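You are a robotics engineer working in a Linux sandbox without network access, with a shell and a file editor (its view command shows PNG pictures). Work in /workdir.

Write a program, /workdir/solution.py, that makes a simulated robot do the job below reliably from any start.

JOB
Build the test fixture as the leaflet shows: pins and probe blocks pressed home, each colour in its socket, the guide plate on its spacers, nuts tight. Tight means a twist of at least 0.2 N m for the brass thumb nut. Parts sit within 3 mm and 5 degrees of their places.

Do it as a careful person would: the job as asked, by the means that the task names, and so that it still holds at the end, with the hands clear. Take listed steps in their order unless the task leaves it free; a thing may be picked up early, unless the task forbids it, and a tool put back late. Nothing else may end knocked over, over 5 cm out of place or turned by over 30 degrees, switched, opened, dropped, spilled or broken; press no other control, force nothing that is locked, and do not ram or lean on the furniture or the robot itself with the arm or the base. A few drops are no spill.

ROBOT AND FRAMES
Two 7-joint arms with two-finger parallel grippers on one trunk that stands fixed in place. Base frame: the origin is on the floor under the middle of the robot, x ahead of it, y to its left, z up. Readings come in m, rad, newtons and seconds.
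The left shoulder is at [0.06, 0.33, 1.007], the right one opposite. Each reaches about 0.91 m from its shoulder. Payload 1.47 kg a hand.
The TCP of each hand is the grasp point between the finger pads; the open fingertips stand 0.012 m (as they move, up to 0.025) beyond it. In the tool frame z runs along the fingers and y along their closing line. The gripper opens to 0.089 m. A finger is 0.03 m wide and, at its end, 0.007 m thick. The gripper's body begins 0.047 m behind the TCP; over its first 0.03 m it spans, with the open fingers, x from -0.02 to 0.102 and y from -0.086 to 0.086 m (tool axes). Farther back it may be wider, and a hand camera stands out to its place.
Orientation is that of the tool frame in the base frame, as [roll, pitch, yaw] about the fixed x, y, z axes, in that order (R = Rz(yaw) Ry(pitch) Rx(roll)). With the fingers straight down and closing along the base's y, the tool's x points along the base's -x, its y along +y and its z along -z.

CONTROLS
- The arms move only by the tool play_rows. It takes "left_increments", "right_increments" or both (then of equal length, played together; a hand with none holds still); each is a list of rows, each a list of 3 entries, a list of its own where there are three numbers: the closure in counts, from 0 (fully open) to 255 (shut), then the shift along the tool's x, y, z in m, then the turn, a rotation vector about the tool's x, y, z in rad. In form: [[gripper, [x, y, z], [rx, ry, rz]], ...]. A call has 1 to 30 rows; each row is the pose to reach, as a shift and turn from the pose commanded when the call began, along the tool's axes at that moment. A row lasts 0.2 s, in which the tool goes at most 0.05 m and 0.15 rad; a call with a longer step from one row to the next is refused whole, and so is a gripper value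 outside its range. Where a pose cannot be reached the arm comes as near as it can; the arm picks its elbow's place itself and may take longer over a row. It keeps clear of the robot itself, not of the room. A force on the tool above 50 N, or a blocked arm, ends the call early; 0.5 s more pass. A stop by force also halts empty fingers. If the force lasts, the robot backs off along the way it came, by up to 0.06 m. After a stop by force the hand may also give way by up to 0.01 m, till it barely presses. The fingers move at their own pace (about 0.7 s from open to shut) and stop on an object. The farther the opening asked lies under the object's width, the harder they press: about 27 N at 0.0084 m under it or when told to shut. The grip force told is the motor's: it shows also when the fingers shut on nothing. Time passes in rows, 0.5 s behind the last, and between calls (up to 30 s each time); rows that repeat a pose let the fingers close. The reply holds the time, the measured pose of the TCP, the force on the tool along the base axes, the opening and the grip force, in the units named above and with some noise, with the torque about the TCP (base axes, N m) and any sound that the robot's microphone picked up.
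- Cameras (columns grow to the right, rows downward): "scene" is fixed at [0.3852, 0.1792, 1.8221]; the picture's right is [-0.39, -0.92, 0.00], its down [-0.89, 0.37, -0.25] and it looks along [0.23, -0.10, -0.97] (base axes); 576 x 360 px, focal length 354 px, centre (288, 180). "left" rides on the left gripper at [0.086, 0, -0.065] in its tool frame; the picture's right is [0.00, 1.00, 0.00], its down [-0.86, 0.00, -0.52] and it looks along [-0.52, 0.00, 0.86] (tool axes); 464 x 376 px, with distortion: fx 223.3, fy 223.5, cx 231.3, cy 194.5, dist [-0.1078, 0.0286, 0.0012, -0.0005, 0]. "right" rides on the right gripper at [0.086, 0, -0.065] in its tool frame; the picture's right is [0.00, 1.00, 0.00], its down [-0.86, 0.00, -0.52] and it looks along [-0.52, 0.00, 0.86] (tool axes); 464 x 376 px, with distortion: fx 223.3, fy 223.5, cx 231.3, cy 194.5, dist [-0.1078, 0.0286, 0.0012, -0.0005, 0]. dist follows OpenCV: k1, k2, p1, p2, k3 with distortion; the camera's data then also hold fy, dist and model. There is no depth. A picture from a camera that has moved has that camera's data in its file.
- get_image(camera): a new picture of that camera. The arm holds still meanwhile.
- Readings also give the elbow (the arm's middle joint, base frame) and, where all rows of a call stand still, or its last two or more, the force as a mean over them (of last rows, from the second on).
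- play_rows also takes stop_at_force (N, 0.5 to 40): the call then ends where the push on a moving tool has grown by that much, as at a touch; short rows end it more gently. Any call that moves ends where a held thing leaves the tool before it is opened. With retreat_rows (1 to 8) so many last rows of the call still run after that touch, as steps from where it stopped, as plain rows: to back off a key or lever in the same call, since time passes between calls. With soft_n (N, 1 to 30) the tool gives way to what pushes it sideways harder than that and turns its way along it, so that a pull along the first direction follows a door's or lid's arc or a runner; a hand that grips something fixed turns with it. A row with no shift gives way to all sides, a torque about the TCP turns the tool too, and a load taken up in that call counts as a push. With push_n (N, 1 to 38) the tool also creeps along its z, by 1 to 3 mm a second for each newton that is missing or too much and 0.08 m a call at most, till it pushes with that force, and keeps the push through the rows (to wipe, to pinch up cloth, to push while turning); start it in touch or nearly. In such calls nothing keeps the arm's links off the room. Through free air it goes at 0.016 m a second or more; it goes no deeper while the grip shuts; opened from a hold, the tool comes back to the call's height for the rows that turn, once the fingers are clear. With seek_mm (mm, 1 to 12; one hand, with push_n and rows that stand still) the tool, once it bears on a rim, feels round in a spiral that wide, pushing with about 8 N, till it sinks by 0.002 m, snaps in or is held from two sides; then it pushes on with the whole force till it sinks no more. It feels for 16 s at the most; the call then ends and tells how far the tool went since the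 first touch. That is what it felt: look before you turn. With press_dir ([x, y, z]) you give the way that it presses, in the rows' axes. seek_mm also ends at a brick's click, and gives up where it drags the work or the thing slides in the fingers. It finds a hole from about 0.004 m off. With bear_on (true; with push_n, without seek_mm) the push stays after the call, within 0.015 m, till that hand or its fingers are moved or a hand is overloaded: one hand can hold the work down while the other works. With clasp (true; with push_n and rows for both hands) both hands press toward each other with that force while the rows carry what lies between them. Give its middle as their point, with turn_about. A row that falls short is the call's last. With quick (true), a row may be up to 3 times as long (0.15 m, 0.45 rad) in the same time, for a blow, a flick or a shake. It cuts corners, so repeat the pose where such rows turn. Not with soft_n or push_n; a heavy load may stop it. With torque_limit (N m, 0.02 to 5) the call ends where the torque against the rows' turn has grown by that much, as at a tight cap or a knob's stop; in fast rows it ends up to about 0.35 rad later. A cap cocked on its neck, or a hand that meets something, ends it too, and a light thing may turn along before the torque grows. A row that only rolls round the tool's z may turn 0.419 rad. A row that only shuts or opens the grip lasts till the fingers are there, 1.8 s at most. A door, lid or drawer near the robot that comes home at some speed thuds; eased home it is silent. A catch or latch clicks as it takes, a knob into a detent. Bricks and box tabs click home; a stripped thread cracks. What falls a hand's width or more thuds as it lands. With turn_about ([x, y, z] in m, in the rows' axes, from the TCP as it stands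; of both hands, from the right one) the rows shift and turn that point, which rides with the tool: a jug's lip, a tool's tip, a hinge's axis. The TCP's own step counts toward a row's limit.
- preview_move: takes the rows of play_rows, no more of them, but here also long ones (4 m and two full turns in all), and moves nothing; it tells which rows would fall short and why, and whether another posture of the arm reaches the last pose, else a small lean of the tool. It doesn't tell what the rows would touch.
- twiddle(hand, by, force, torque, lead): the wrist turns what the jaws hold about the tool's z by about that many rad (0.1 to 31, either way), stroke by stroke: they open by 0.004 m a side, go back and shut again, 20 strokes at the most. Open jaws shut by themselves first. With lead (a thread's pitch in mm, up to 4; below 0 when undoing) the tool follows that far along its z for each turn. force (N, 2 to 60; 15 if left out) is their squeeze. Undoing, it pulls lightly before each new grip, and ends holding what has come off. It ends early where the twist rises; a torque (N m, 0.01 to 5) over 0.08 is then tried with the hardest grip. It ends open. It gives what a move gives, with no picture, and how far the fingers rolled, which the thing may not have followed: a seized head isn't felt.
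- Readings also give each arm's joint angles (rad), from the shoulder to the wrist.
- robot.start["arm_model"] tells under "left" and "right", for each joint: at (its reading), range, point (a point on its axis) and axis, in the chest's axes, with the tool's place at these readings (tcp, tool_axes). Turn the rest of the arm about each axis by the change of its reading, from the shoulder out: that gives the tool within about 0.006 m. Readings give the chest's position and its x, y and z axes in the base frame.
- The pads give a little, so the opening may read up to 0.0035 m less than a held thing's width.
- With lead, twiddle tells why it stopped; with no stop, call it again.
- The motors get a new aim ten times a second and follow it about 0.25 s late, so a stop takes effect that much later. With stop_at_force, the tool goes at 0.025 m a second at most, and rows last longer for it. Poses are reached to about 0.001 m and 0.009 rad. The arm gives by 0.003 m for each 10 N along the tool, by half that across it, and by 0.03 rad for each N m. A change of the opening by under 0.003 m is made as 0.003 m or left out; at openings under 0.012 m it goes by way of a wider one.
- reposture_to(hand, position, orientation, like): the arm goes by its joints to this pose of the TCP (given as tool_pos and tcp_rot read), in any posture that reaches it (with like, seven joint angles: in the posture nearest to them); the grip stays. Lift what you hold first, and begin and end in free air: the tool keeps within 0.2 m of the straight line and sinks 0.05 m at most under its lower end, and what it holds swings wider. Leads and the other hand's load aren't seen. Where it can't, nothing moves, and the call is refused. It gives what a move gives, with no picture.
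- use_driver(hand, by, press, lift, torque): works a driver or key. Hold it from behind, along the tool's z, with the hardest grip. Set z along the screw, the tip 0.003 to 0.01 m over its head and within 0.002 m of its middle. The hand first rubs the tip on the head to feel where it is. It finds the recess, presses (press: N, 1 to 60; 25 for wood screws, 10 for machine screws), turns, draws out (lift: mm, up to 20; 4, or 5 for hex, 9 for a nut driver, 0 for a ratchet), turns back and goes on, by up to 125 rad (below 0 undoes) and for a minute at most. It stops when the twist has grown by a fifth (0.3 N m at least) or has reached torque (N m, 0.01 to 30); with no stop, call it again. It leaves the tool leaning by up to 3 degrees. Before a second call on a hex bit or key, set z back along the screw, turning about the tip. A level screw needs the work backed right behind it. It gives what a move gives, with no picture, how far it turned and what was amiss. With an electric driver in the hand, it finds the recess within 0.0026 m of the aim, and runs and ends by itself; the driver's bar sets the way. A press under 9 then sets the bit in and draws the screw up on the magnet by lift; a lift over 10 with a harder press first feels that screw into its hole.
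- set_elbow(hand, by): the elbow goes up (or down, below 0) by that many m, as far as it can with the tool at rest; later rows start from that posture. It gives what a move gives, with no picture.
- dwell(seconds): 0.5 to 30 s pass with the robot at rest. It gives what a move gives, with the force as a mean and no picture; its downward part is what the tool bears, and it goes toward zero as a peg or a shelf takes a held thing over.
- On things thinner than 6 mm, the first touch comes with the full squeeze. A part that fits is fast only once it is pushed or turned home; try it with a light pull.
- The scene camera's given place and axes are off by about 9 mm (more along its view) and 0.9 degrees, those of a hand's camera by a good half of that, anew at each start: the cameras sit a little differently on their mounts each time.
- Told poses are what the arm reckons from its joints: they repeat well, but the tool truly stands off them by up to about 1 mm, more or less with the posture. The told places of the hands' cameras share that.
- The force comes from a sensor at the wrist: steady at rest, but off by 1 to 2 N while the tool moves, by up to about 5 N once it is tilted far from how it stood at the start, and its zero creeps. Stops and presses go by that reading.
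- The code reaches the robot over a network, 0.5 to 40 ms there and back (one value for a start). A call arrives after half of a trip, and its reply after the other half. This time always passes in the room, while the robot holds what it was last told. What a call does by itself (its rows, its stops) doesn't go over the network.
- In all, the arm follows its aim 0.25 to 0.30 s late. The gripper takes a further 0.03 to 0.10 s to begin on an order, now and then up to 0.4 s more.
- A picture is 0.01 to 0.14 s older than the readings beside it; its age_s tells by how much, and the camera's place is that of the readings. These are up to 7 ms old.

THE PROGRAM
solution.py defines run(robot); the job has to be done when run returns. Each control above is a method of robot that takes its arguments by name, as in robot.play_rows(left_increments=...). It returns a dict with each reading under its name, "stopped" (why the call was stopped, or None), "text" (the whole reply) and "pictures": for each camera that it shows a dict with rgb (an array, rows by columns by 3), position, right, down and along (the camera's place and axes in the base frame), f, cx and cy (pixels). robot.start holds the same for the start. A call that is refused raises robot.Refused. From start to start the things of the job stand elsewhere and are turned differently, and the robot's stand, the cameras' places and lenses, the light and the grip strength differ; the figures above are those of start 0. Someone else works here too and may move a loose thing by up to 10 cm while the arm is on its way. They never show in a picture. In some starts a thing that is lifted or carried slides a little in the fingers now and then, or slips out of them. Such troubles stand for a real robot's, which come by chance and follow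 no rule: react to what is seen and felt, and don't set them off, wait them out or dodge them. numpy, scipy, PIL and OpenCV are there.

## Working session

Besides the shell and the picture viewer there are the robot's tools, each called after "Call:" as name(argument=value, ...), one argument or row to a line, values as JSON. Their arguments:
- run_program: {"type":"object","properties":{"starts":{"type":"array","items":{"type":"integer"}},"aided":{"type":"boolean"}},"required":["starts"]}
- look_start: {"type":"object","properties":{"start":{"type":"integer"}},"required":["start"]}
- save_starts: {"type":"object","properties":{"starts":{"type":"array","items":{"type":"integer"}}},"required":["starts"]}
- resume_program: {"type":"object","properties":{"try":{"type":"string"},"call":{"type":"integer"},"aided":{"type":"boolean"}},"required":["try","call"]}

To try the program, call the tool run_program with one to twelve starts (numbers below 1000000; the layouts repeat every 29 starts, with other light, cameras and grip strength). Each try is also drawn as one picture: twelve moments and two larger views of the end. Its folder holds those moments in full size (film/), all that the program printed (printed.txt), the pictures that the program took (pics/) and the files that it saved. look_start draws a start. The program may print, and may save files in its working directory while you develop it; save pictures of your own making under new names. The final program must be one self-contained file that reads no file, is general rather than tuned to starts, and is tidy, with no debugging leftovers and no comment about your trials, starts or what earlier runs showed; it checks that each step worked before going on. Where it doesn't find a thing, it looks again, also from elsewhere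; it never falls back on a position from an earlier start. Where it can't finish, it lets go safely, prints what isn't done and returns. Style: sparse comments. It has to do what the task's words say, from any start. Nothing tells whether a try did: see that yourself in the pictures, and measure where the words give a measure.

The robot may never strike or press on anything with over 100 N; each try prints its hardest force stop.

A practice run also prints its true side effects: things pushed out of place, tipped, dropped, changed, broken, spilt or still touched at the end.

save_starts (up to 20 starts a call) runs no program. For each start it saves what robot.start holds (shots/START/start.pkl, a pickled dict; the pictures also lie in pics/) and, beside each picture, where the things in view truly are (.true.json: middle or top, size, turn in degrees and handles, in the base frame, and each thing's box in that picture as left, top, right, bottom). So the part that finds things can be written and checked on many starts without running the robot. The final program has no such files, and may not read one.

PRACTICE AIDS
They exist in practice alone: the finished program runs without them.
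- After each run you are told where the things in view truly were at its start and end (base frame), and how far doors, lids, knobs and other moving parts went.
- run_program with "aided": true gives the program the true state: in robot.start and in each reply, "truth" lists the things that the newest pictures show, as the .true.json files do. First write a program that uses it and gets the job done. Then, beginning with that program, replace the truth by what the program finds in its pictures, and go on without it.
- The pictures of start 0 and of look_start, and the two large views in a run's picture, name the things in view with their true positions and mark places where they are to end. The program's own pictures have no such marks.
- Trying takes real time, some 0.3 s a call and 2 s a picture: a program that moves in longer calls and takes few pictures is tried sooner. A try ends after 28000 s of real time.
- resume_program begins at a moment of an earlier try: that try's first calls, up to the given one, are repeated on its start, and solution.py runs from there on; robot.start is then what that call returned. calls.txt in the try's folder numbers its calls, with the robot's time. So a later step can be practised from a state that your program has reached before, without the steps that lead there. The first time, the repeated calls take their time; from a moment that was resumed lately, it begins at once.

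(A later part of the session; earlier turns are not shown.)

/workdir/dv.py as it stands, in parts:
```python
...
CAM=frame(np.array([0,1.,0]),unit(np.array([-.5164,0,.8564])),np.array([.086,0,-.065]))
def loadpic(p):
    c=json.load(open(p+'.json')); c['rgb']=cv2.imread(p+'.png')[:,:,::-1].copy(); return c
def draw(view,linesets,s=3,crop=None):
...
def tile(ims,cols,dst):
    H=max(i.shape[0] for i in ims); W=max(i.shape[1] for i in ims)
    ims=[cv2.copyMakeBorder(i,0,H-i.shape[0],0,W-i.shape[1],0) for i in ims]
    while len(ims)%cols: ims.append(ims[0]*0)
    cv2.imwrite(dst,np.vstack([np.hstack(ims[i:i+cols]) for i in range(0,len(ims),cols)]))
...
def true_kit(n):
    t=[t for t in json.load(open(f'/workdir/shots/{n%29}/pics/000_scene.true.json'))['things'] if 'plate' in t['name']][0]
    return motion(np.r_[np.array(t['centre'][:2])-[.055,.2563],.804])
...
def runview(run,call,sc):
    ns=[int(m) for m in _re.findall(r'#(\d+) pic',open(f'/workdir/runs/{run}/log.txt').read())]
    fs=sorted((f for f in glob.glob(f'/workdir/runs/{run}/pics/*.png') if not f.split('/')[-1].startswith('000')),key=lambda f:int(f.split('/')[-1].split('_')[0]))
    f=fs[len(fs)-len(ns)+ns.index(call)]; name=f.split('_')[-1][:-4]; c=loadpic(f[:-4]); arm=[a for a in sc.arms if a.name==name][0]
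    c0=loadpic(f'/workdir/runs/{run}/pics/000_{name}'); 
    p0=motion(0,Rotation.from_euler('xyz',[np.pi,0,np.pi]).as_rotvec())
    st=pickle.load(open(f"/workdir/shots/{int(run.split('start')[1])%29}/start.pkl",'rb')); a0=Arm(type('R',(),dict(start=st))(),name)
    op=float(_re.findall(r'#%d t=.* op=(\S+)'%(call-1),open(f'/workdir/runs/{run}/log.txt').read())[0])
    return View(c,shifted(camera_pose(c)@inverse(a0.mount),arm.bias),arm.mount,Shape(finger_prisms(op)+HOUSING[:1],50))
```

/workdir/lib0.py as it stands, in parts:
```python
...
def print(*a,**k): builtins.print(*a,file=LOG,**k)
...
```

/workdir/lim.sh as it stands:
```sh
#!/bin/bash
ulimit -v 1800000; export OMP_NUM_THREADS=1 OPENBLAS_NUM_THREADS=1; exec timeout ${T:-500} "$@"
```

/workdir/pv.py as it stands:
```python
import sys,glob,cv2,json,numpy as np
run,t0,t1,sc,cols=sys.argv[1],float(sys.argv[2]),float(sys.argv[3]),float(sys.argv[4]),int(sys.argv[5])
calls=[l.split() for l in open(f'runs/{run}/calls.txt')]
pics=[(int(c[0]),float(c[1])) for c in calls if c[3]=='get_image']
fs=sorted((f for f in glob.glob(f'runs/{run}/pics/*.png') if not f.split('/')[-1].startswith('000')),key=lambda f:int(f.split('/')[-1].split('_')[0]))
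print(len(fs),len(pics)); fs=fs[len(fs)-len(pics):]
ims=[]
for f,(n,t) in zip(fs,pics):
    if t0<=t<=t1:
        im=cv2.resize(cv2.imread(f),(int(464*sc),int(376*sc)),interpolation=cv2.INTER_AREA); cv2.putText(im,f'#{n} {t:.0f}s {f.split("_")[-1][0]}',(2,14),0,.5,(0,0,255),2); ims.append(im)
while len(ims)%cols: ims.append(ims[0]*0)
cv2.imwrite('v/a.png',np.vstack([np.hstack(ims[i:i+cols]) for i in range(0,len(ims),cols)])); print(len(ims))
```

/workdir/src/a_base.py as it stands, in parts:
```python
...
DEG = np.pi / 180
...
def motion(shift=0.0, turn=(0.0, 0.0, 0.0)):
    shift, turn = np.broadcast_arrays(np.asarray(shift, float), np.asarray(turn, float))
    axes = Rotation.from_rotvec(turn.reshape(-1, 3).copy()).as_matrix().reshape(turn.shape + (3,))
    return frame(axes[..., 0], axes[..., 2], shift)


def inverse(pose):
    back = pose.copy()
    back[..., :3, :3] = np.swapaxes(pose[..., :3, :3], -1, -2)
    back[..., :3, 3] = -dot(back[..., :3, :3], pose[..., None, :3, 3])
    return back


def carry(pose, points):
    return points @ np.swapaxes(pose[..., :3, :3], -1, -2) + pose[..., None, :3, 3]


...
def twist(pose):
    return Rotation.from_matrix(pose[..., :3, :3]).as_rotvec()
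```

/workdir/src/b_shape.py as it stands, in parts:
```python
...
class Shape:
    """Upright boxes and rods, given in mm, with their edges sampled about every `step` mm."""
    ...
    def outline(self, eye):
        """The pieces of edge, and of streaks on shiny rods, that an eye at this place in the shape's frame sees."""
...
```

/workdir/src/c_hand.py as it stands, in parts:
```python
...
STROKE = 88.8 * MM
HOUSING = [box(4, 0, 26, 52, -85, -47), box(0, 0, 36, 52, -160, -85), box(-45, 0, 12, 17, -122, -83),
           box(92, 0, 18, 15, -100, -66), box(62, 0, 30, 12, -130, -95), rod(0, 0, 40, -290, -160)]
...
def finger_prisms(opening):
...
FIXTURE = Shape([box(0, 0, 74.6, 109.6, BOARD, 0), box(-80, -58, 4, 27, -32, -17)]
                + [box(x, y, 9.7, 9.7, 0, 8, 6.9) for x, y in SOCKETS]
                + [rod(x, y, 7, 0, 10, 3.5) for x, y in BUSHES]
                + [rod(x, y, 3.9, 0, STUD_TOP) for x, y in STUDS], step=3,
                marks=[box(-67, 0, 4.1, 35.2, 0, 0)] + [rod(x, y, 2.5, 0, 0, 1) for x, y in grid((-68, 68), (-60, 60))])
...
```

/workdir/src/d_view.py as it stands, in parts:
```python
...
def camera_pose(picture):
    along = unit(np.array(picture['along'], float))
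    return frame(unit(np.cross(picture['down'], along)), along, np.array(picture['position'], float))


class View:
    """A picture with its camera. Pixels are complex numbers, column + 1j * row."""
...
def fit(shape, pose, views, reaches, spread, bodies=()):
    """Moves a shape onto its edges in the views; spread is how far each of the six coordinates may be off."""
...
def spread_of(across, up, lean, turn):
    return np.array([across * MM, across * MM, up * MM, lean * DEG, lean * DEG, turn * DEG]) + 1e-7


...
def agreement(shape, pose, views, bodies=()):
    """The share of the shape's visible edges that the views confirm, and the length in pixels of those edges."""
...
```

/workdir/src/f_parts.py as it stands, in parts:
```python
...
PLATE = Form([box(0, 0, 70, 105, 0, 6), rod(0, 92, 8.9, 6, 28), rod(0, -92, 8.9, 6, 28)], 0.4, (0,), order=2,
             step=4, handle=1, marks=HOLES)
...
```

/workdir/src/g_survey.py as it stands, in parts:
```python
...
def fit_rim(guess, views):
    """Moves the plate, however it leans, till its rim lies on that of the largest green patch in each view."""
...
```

View /workdir/v/a.png

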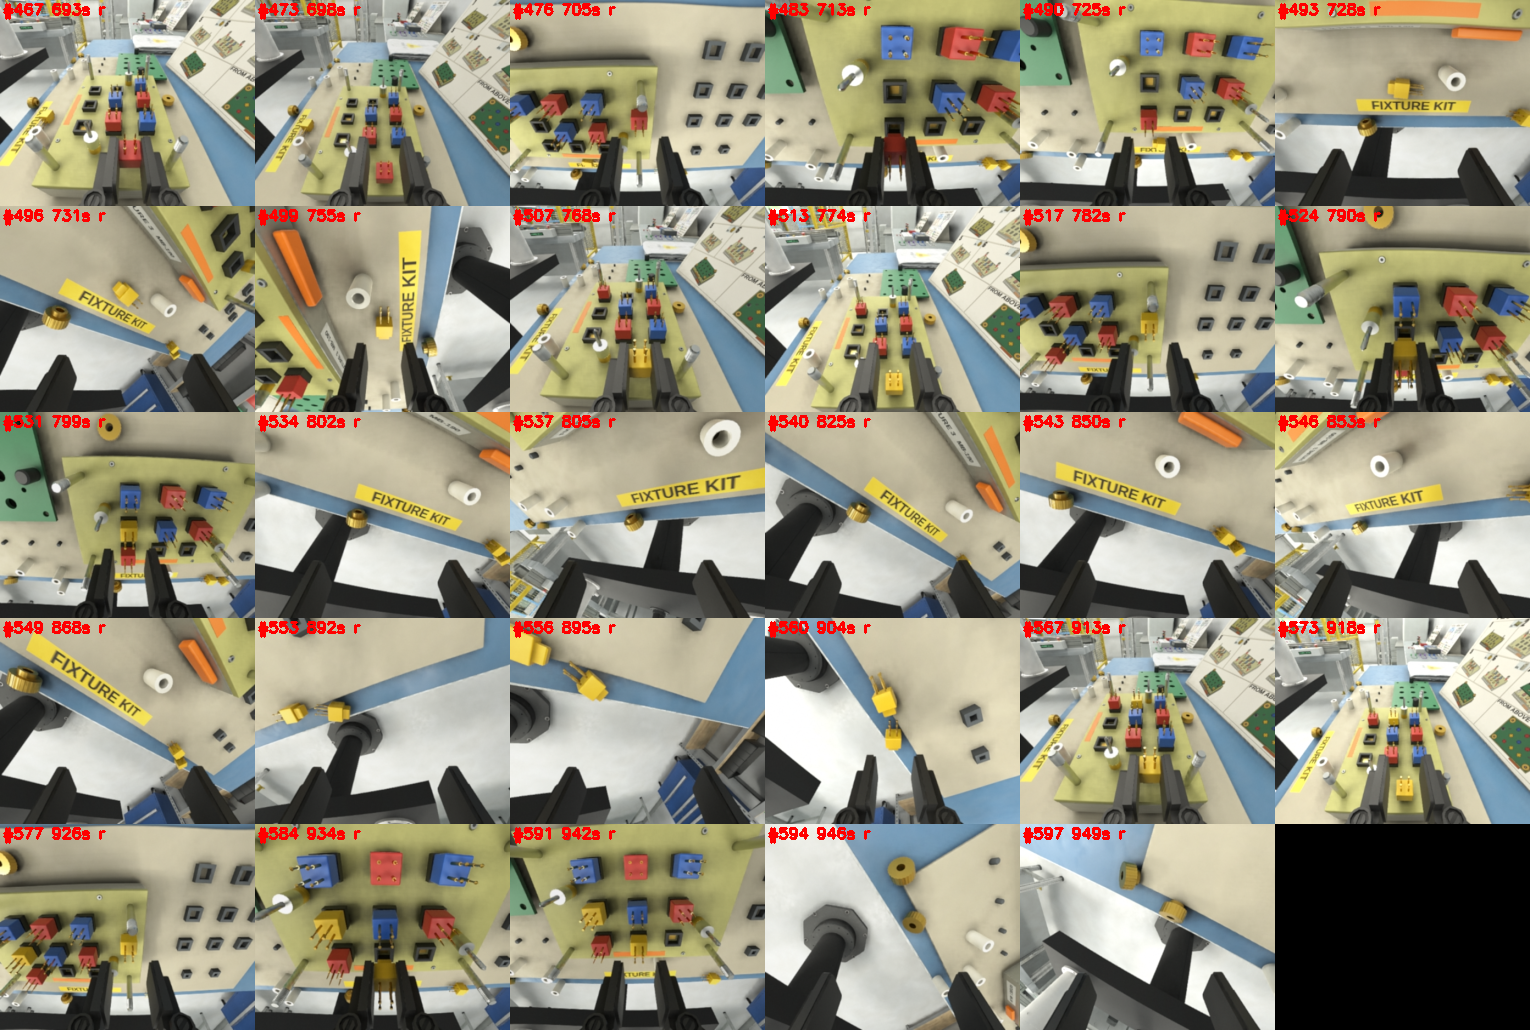

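```bash
cd /workdir && python3 pv.py 045_start202 950 1230 0.55 6; awk '$2>985 && $2<1090' runs/045_start202/calls.txt | tr '\n' ';'
```

```text
196 196
36
609 986.0 s play_rows;610 987.0 s play_rows;611 988.0 s play_rows;612 991.8 s play_rows;613 992.6 s play_rows;614 992.6 s get_image;615 993.8 s play_rows;616 995.0 s play_rows;617 996.0 s play_rows;618 997.2 s play_rows;619 997.9 s play_rows;620 998.0 s get_image;621 1004.2 s play_rows;622 1005.5 s set_elbow;623 1006.3 s play_rows;624 1006.3 s get_image;625 1007.4 s play_rows;626 1009.3 s play_rows;627 1010.5 s play_rows;628 1011.4 s play_rows;629 1013.9 s play_rows;630 1014.6 s play_rows;631 1014.6 s get_image;632 1015.9 s play_rows;633 1017.1 s play_rows;634 1023.3 s play_rows;635 1024.3 s play_rows;636 1025.5 s play_rows;637 1026.2 s play_rows;638 1026.2 s get_image;639 1028.1 s play_rows;640 1028.9 s play_rows;641 1028.9 s get_image;642 1031.2 s play_rows;643 1032.0 s play_rows;644 1032.8 s play_rows;645 1032.8 s get_image;646 1052.4 s play_rows;647 1053.2 s play_rows;648 1053.2 s get_image;649 1054.3 s play_rows;650 1056.2 s play_rows;651 1057.1 s play_rows;652 1058.1 s play_rows;653 1060.5 s play_rows;654 1061.3 s play_rows;655 1061.3 s get_image;656 1062.4 s play_rows;657 1065.6 s play_rows;658 1066.6 s play_rows;659 1067.8 s play_rows;660 1068.5 s play_rows;661 1068.6 s get_image;662 1071.5 s play_rows;663 1072.2 s play_rows;664 1072.2 s get_image;665 1076.0 s play_rows;666 1076.8 s play_rows;667 1076.8 s get_image;
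```

View /workdir/v/a.png

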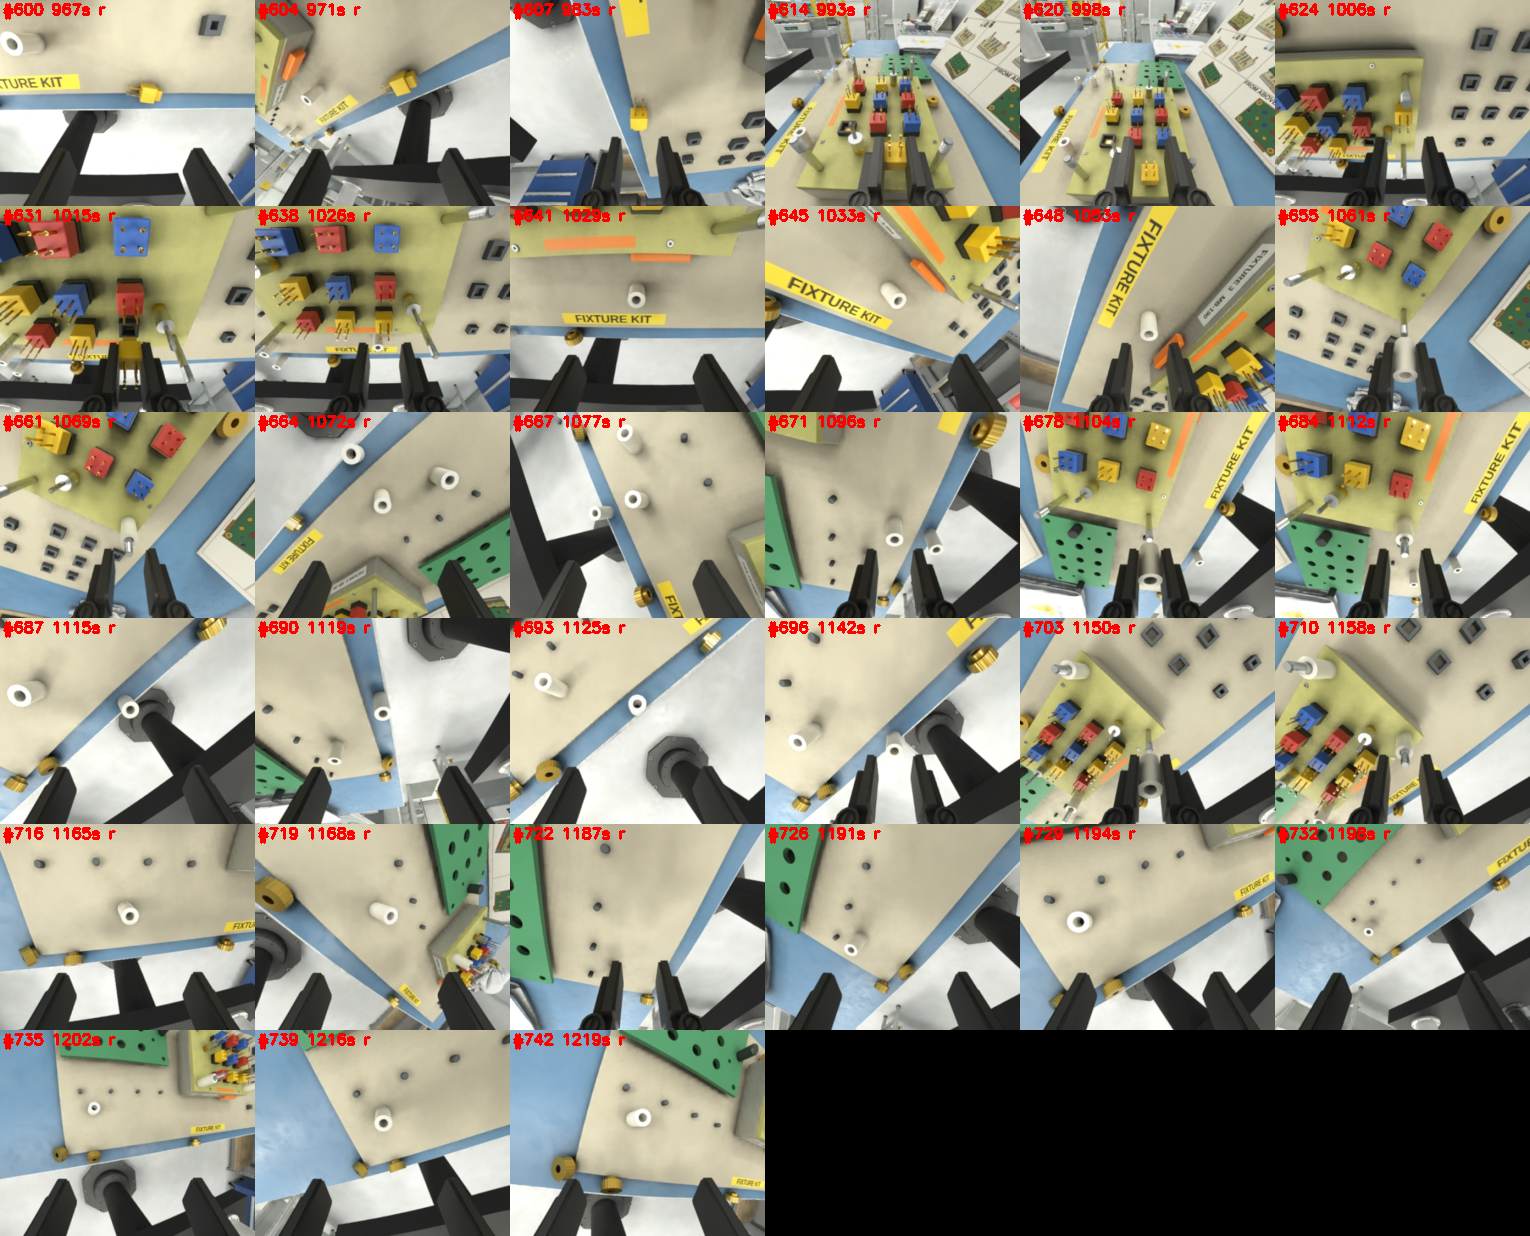

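```bash
cd /workdir && python3 pv.py 045_start202 1220 1480 0.66 5; awk '$2>1240 && $2<1400' runs/045_start202/calls.txt | sed 's/ s / /; s/play_rows/p/' | tr '\n' ';'
```

```text
196 196
25
750 1241.3 p;751 1242.1 p;752 1242.1 get_image;753 1243.5 p;754 1246.7 p;755 1247.7 p;756 1248.9 p;757 1249.7 p;758 1249.7 get_image;759 1252.3 p;760 1253.1 p;761 1253.2 get_image;762 1255.6 p;763 1256.4 p;764 1256.4 get_image;765 1262.1 p;766 1265.7 p;767 1266.7 set_elbow;768 1267.5 p;769 1268.5 p;770 1269.2 p;771 1269.3 get_image;772 1270.5 p;773 1272.3 p;774 1273.3 p;775 1274.3 p;776 1277.1 p;777 1277.9 p;778 1278.6 p;779 1279.4 p;780 1280.4 p;781 1281.2 p;782 1282.1 p;783 1282.9 p;784 1282.9 get_image;785 1284.3 p;786 1285.1 p;787 1286.0 p;788 1286.8 p;789 1287.8 p;790 1288.6 p;791 1289.6 p;792 1290.3 p;793 1291.3 p;794 1292.1 p;795 1292.1 get_image;796 1293.2 p;797 1294.0 p;798 1294.8 p;799 1295.5 p;800 1296.5 p;801 1297.3 p;802 1298.3 p;803 1299.5 p;804 1311.1 p;805 1312.1 p;806 1313.1 p;807 1314.3 p;808 1316.7 p;809 1317.5 p;810 1317.5 get_image;811 1321.8 p;812 1322.6 p;813 1322.6 get_image;814 1328.7 p;815 1330.2 set_elbow;816 1331.0 p;817 1332.0 p;818 1335.2 p;819 1336.0 p;820 1336.9 p;821 1337.7 p;822 1337.7 get_image;823 1338.9 p;824 1340.8 p;825 1342.0 p;826 1342.9 p;827 1344.5 p;828 1345.3 p;829 1345.3 get_image;830 1346.4 p;831 1347.7 p;832 1351.4 p;833 1352.3 p;834 1353.4 p;835 1354.1 p;836 1354.2 get_image;837 1355.2 p;838 1356.5 p;839 1363.6 p;840 1364.8 p;841 1366.0 p;842 1366.7 p;843 1366.8 get_image;844 1368.9 p;845 1369.7 p;846 1369.7 get_image;847 1372.0 p;848 1372.8 p;849 1372.8 get_image;850 1375.9 p;851 1376.7 p;852 1376.7 get_image;853 1379.0 p;854 1379.8 p;855 1379.8 get_image;856 1399.2 p;
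```

View /workdir/v/a.png

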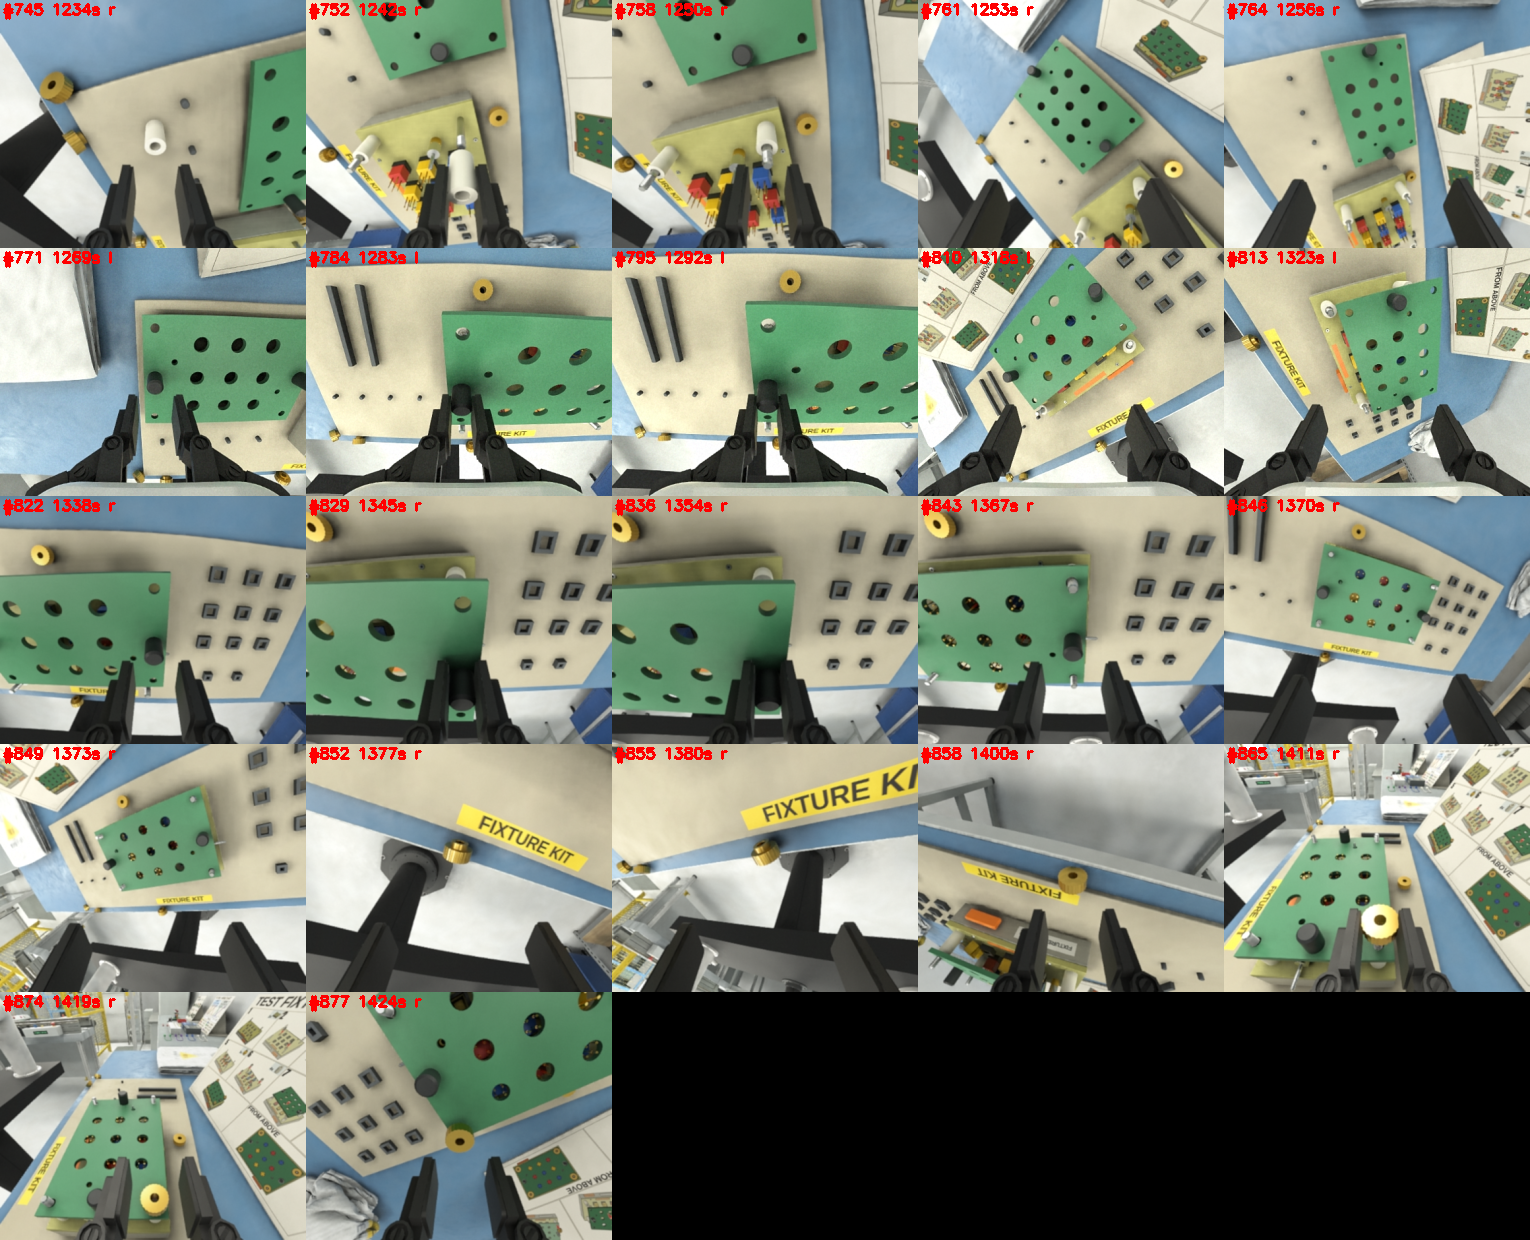

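```bash
cd /workdir && python3 pv.py 045_start202 1265 1325 1.3 3; for f in runs/045_start202/pics/{771,784,795}_left.json runs/045_start202/pics/7[789]*_left.json; do [ -f $f ] && echo $f $(cut -c1-170 $f); done | sort -u; ls runs/045_start202/film
```

```text
196 196
6
00_0s.png
01_48s.png
02_96s.png
03_195s.png
04_303s.png
05_471s.png
06_647s.png
07_868s.png
08_1071s.png
09_1335s.png
10_1651s.png
11_2029s.png
```

View /workdir/v/a.png

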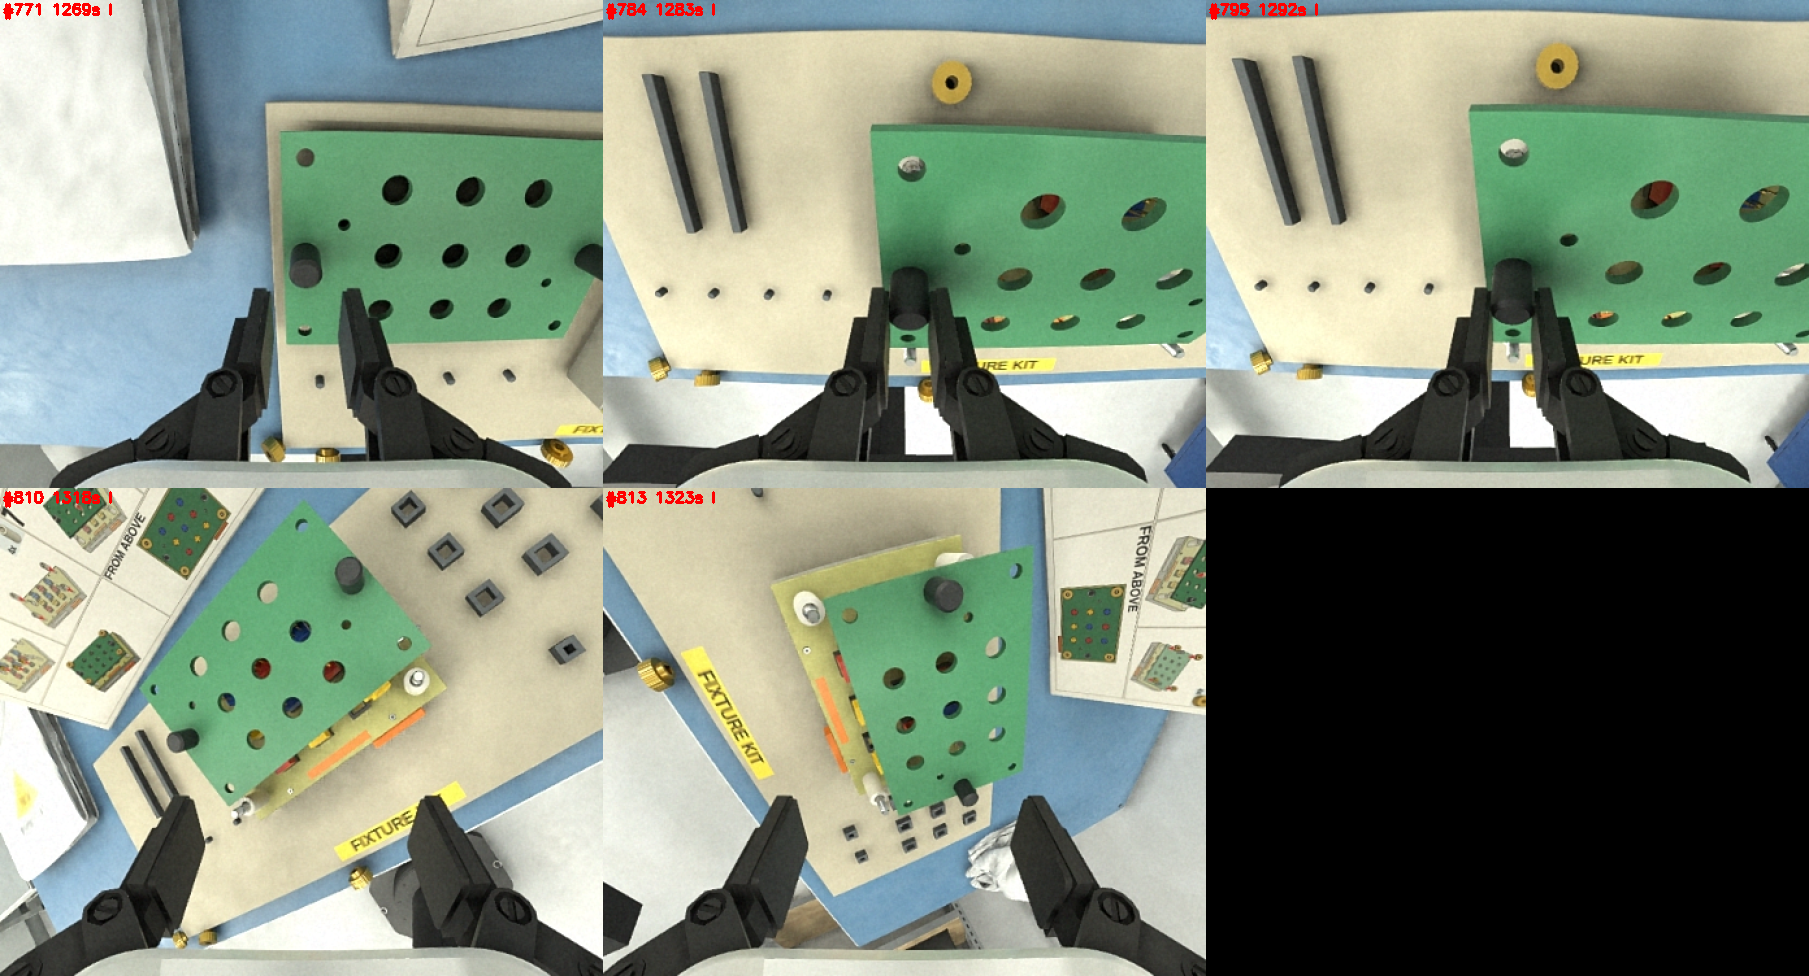

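```bash
cd /workdir && cat > rv.py <<'EOF'
from dv import *
def rview(run,call,opening=STROKE):
    calls=[l.split() for l in open(f'runs/{run}/calls.txt')]
    pics=[int(c[0]) for c in calls if c[3]=='get_image']
    fs=sorted((f for f in glob.glob(f'runs/{run}/pics/*.png') if not f.split('/')[-1].startswith('000')),key=lambda f:int(f.split('/')[-1].split('_')[0]))
    f=fs[len(fs)-len(pics)+pics.index(call)]; c=loadpic(f[:-4])
    return View(c,camera_pose(c)@inverse(CAM),CAM,Shape(finger_prisms(opening)+HOUSING[:1],50))
EOF
cat > n13.py <<'EOF'
from rv import *
kit=true_kit(202); print(kit[:3,3]); ims=[]
for call,op in ((771,.03),(784,.018),(795,.018),(810,STROKE),(813,STROKE)):
    v=rview('045_start202',call,op); t=v.carrier
    print(call,'tool',((t-kit)[:3,3]*1e3).round(1),'z',t[:3,2].round(2),'y',t[:3,1].round(2))
    best=[]
    g0=kit@motion([.055,.256,-.034]) if call==771 else kit@motion([0,0,.064]) if call<800 else kit@motion([.02,0,.05])
    for rx in (-10,0,10):
      for ry in (-20,-10,0,10):
        k=g0[:3,3]+[0,.092,.017]; g=motion(k,np.array([rx,ry,0])*DEG)@motion(-k)@g0
        p=fit(PLATE.shape,fit_rim(g,[v]),[v],(6,4,3,2,1),spread_of(4,4,4,3)); best.append((agreement(PLATE.shape,p,[v])[0],p))
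    s,p=max(best,key=lambda b:b[0]); print('   plate',((p-kit)[:3,3]*1e3).round(1),(twist(p)/DEG).round(1),round(s,2),'knob in tool',((inverse(t)@p@motion([0,.092,.017]))[:3,3]*1e3).round(1))
    ims.append(draw(v,[carry(p,v.outline(PLATE.shape,p)),carry(kit,v.outline(FIXTURE,kit))],1.3))
tile(ims,3,'v/a.png')
EOF
./lim.sh python3 n13.py; awk '/>> plan plate/{p=1} p' runs/044_start163/log.txt | sed 's/ q=\[[^]]*\]//' | cut -c1-150 | sed -n 8,24p
```

```text
[ 0.64 -0.17  0.8 ]
771 tool [ 49.5 348.8  45.4] z [ 0.08  0.   -1.  ] y [-0. -1. -0.]
   plate [ 51.1 254.2 -42.3] [-0.1  0.4  0. ] 0.89 knob in tool [-4.2  2.7 70.7]
784 tool [ -1.9  94.5 102.5] z [ 0.1  -0.   -0.99] y [ 0.01 -1.    0.  ]
   plate [ 9.4 -0.1 50.6] [  2.2 -12.1   1.6] 0.39 knob in tool [ 1.4  3.4 32.3]
795 tool [-7.4 93.6 98.1] z [ 0.07  0.01 -1.  ] y [ 0.01 -1.   -0.  ]
   plate [ 8.  -1.7 59.6] [ -3.2 -12.7   1.5] 0.43 knob in tool [ 7.8  2.8 27.9]
810 tool [-93.9 -15.4 161.2] z [ 0.53  0.01 -0.85] y [-0.54 -0.77 -0.34]
   plate [18.8 -1.8 38.2] [ 0.3 -6.6  3.2] 0.78 knob in tool [ -41.4 -101.7  146.3]
813 tool [-63.   29.3 170.9] z [ 0.35 -0.12 -0.93] y [ 0.92 -0.15  0.37]
   plate [24.  -9.2 42.1] [-0.3 -7.   3.1] 0.78 knob in tool [ 74.1  23.7 126.1]
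  #687 pic left
   confirm plate [-0.5 -0.4  0.2] [-0.2 -0.2 -0.1] 0.86
  #688 t=1098 l play 2 p=[0.6971, 0.3291, 0.8351] op=0.0297 F=[-0.2, 1.0, 0.9]  
  #689 t=1100 l play 2 stop_at_force=5 p=[0.697, 0.329, 0.8025] op=0.0297 F=[-0.2, 0.7, 0.3]  
   approach off [ 0.9  0.7 -0.4]
  #690 t=1101 l play 1 p=[0.6969, 0.3288, 0.8026] op=0.0182 F=[-0.6, 0.5, 0.7]  
  #691 t=1102 l play 2 p=[0.6969, 0.3284, 0.8279] op=0.0182 F=[0.1, 0.7, -1.9]  
  #692 t=1105 l play 11 p=[0.6434, 0.0726, 0.899] op=0.0182 F=[-0.8, 0.9, -2.8]  
  #693 t=1106 l play 1 p=[0.6436, 0.0725, 0.8994] op=0.0182 F=[-0.1, 0.9, -2.9]  
  #694 t=1107 l play 2 p=[0.642, 0.0721, 0.9003] op=0.0182 F=[-0.3, 0.8, -2.9]  
  #695 t=1108 l play 1 p=[0.6421, 0.0722, 0.9004] op=0.0182 F=[-0.4, 0.7, -2.8]  
  #696 pic left
   in hand [ 0.9  1.1 -0.2] [ 0.8 -1.4  0.3] 0.62
   fixture [-0.5  0.6 -0. ] [ 0.   -0.    0.06] 0.75 585
  #697 t=1109 l play 2 p=[0.6432, 0.0719, 0.8923] op=0.0182 F=[-0.1, 0.7, -2.4]  
  #698 t=1111 l play 2 stop_at_force=4 p=[0.6424, 0.0718, 0.8687] op=0.0182 F=[-0.4, 0.6, -1.4] stopped in row 2 (left hand): the force on the tool ch
   lowered 1.3 [-0.6  0.4]
```

View /workdir/v/a.png

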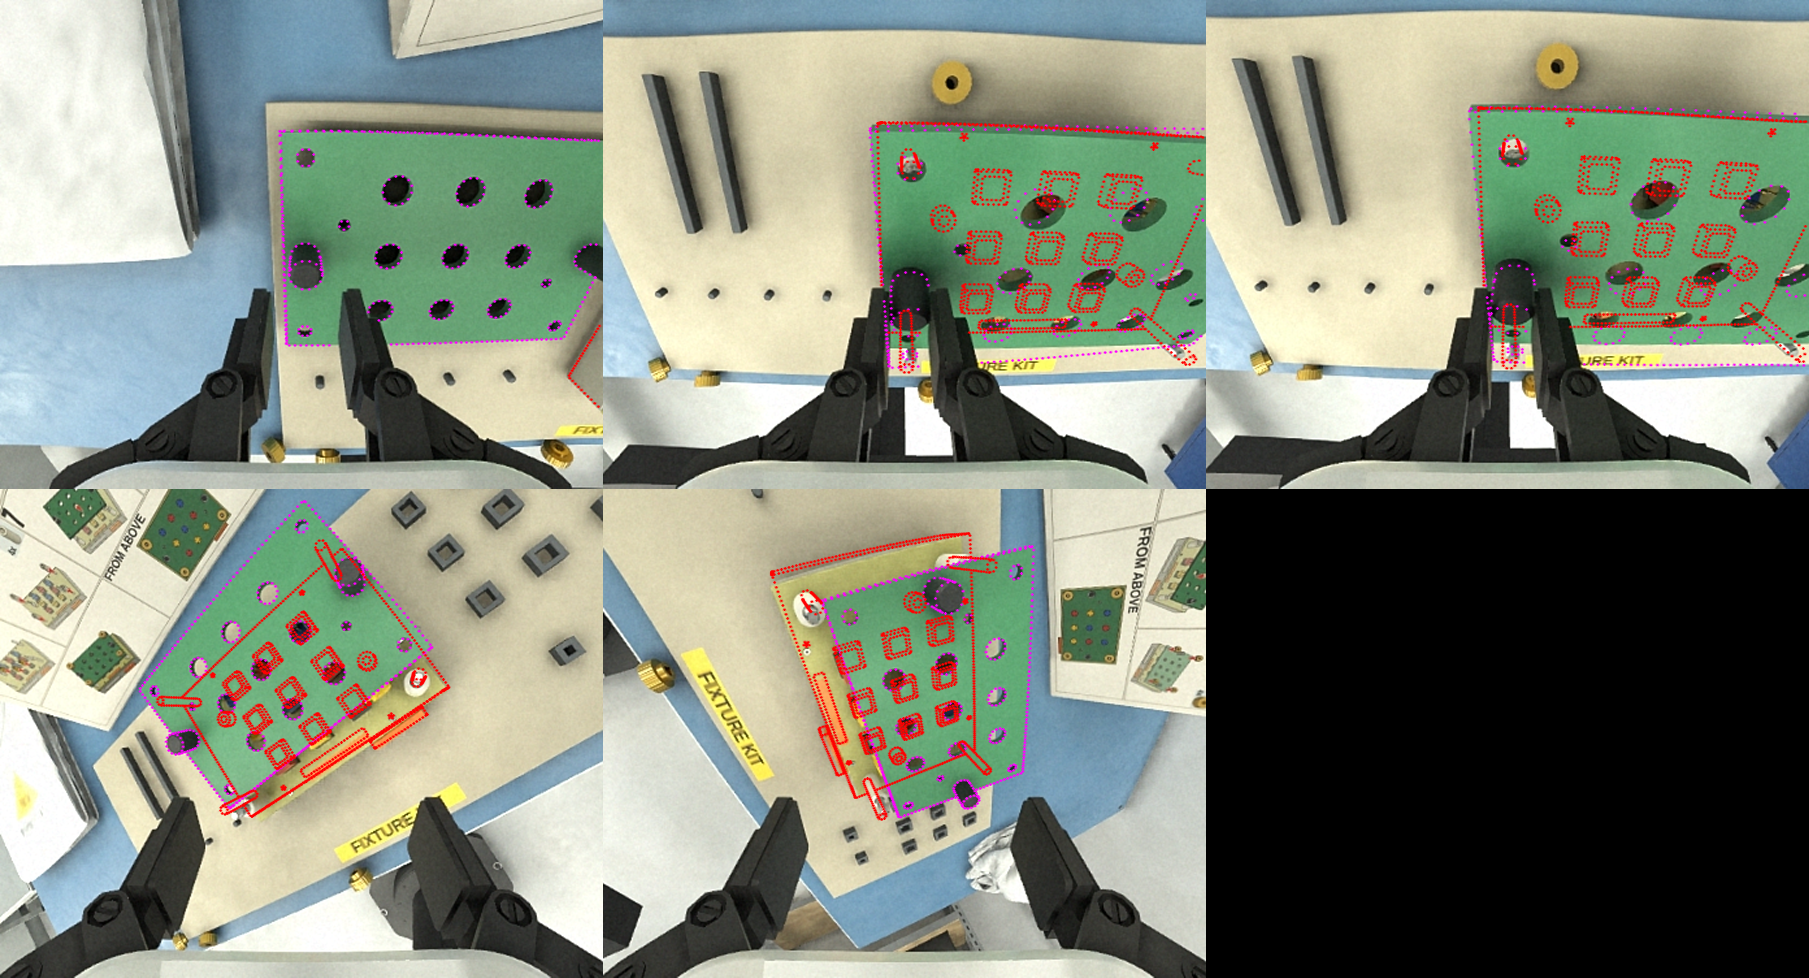

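```bash
cd /workdir && python3 pv.py 045_start210 125 440 0.5 7; awk '$2>125 && $2<330' runs/045_start210/calls.txt | sed 's/ s / /; s/play_rows/p/; s/get_image/PIC/' | tr '\n' ';'
```

```text
109 109
49
73 143.4 p;74 144.2 p;75 144.2 PIC;76 148.6 p;77 149.8 set_elbow;78 150.6 p;79 150.6 PIC;80 158.6 p;81 159.4 p;82 159.4 PIC;83 160.4 p;84 162.3 p;85 164.6 p;86 165.8 p;87 168.1 p;88 168.9 p;89 169.6 p;90 169.6 PIC;91 172.0 p;92 172.8 p;93 172.8 PIC;94 179.4 p;95 180.5 set_elbow;96 181.2 p;97 181.2 PIC;98 187.6 p;99 188.3 p;100 188.3 PIC;101 189.4 p;102 191.3 p;103 193.1 p;104 194.3 p;105 196.6 p;106 197.3 p;107 197.4 PIC;108 201.5 p;109 202.3 p;110 202.3 PIC;111 208.9 p;112 209.7 p;113 210.4 p;114 211.4 p;115 212.2 p;116 212.2 PIC;117 213.2 p;118 215.1 p;119 216.8 p;120 218.0 p;121 220.1 p;122 220.9 p;123 220.9 PIC;124 223.0 p;125 223.8 p;126 223.8 PIC;127 229.5 p;128 230.3 p;129 230.3 PIC;130 231.3 p;131 233.2 p;132 235.0 p;133 236.2 p;134 238.9 p;135 239.7 p;136 239.7 PIC;137 243.4 p;138 244.1 p;139 244.1 PIC;140 249.9 p;141 250.6 p;142 250.7 PIC;143 251.7 p;144 253.5 p;145 254.8 p;146 256.0 p;147 258.9 p;148 259.7 p;149 259.7 PIC;150 263.4 p;151 264.1 p;152 264.1 PIC;153 270.6 p;154 271.3 p;155 271.3 PIC;156 272.4 p;157 274.3 p;158 276.4 p;159 277.6 p;160 279.9 p;161 280.7 p;162 281.5 p;163 281.5 PIC;164 284.0 p;165 284.8 p;166 284.8 PIC;167 290.3 p;168 291.0 p;169 292.0 p;170 292.8 p;171 292.8 PIC;172 293.9 p;173 295.7 p;174 297.2 p;175 298.4 p;176 300.2 p;177 300.9 p;178 300.9 PIC;179 304.7 p;180 305.5 p;181 305.5 PIC;182 311.4 p;183 312.1 p;184 312.1 PIC;185 313.2 p;186 315.1 p;187 316.4 p;188 317.7 p;189 320.4 p;190 321.2 p;191 321.2 PIC;192 324.9 p;193 325.7 p;194 325.7 PIC;
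```

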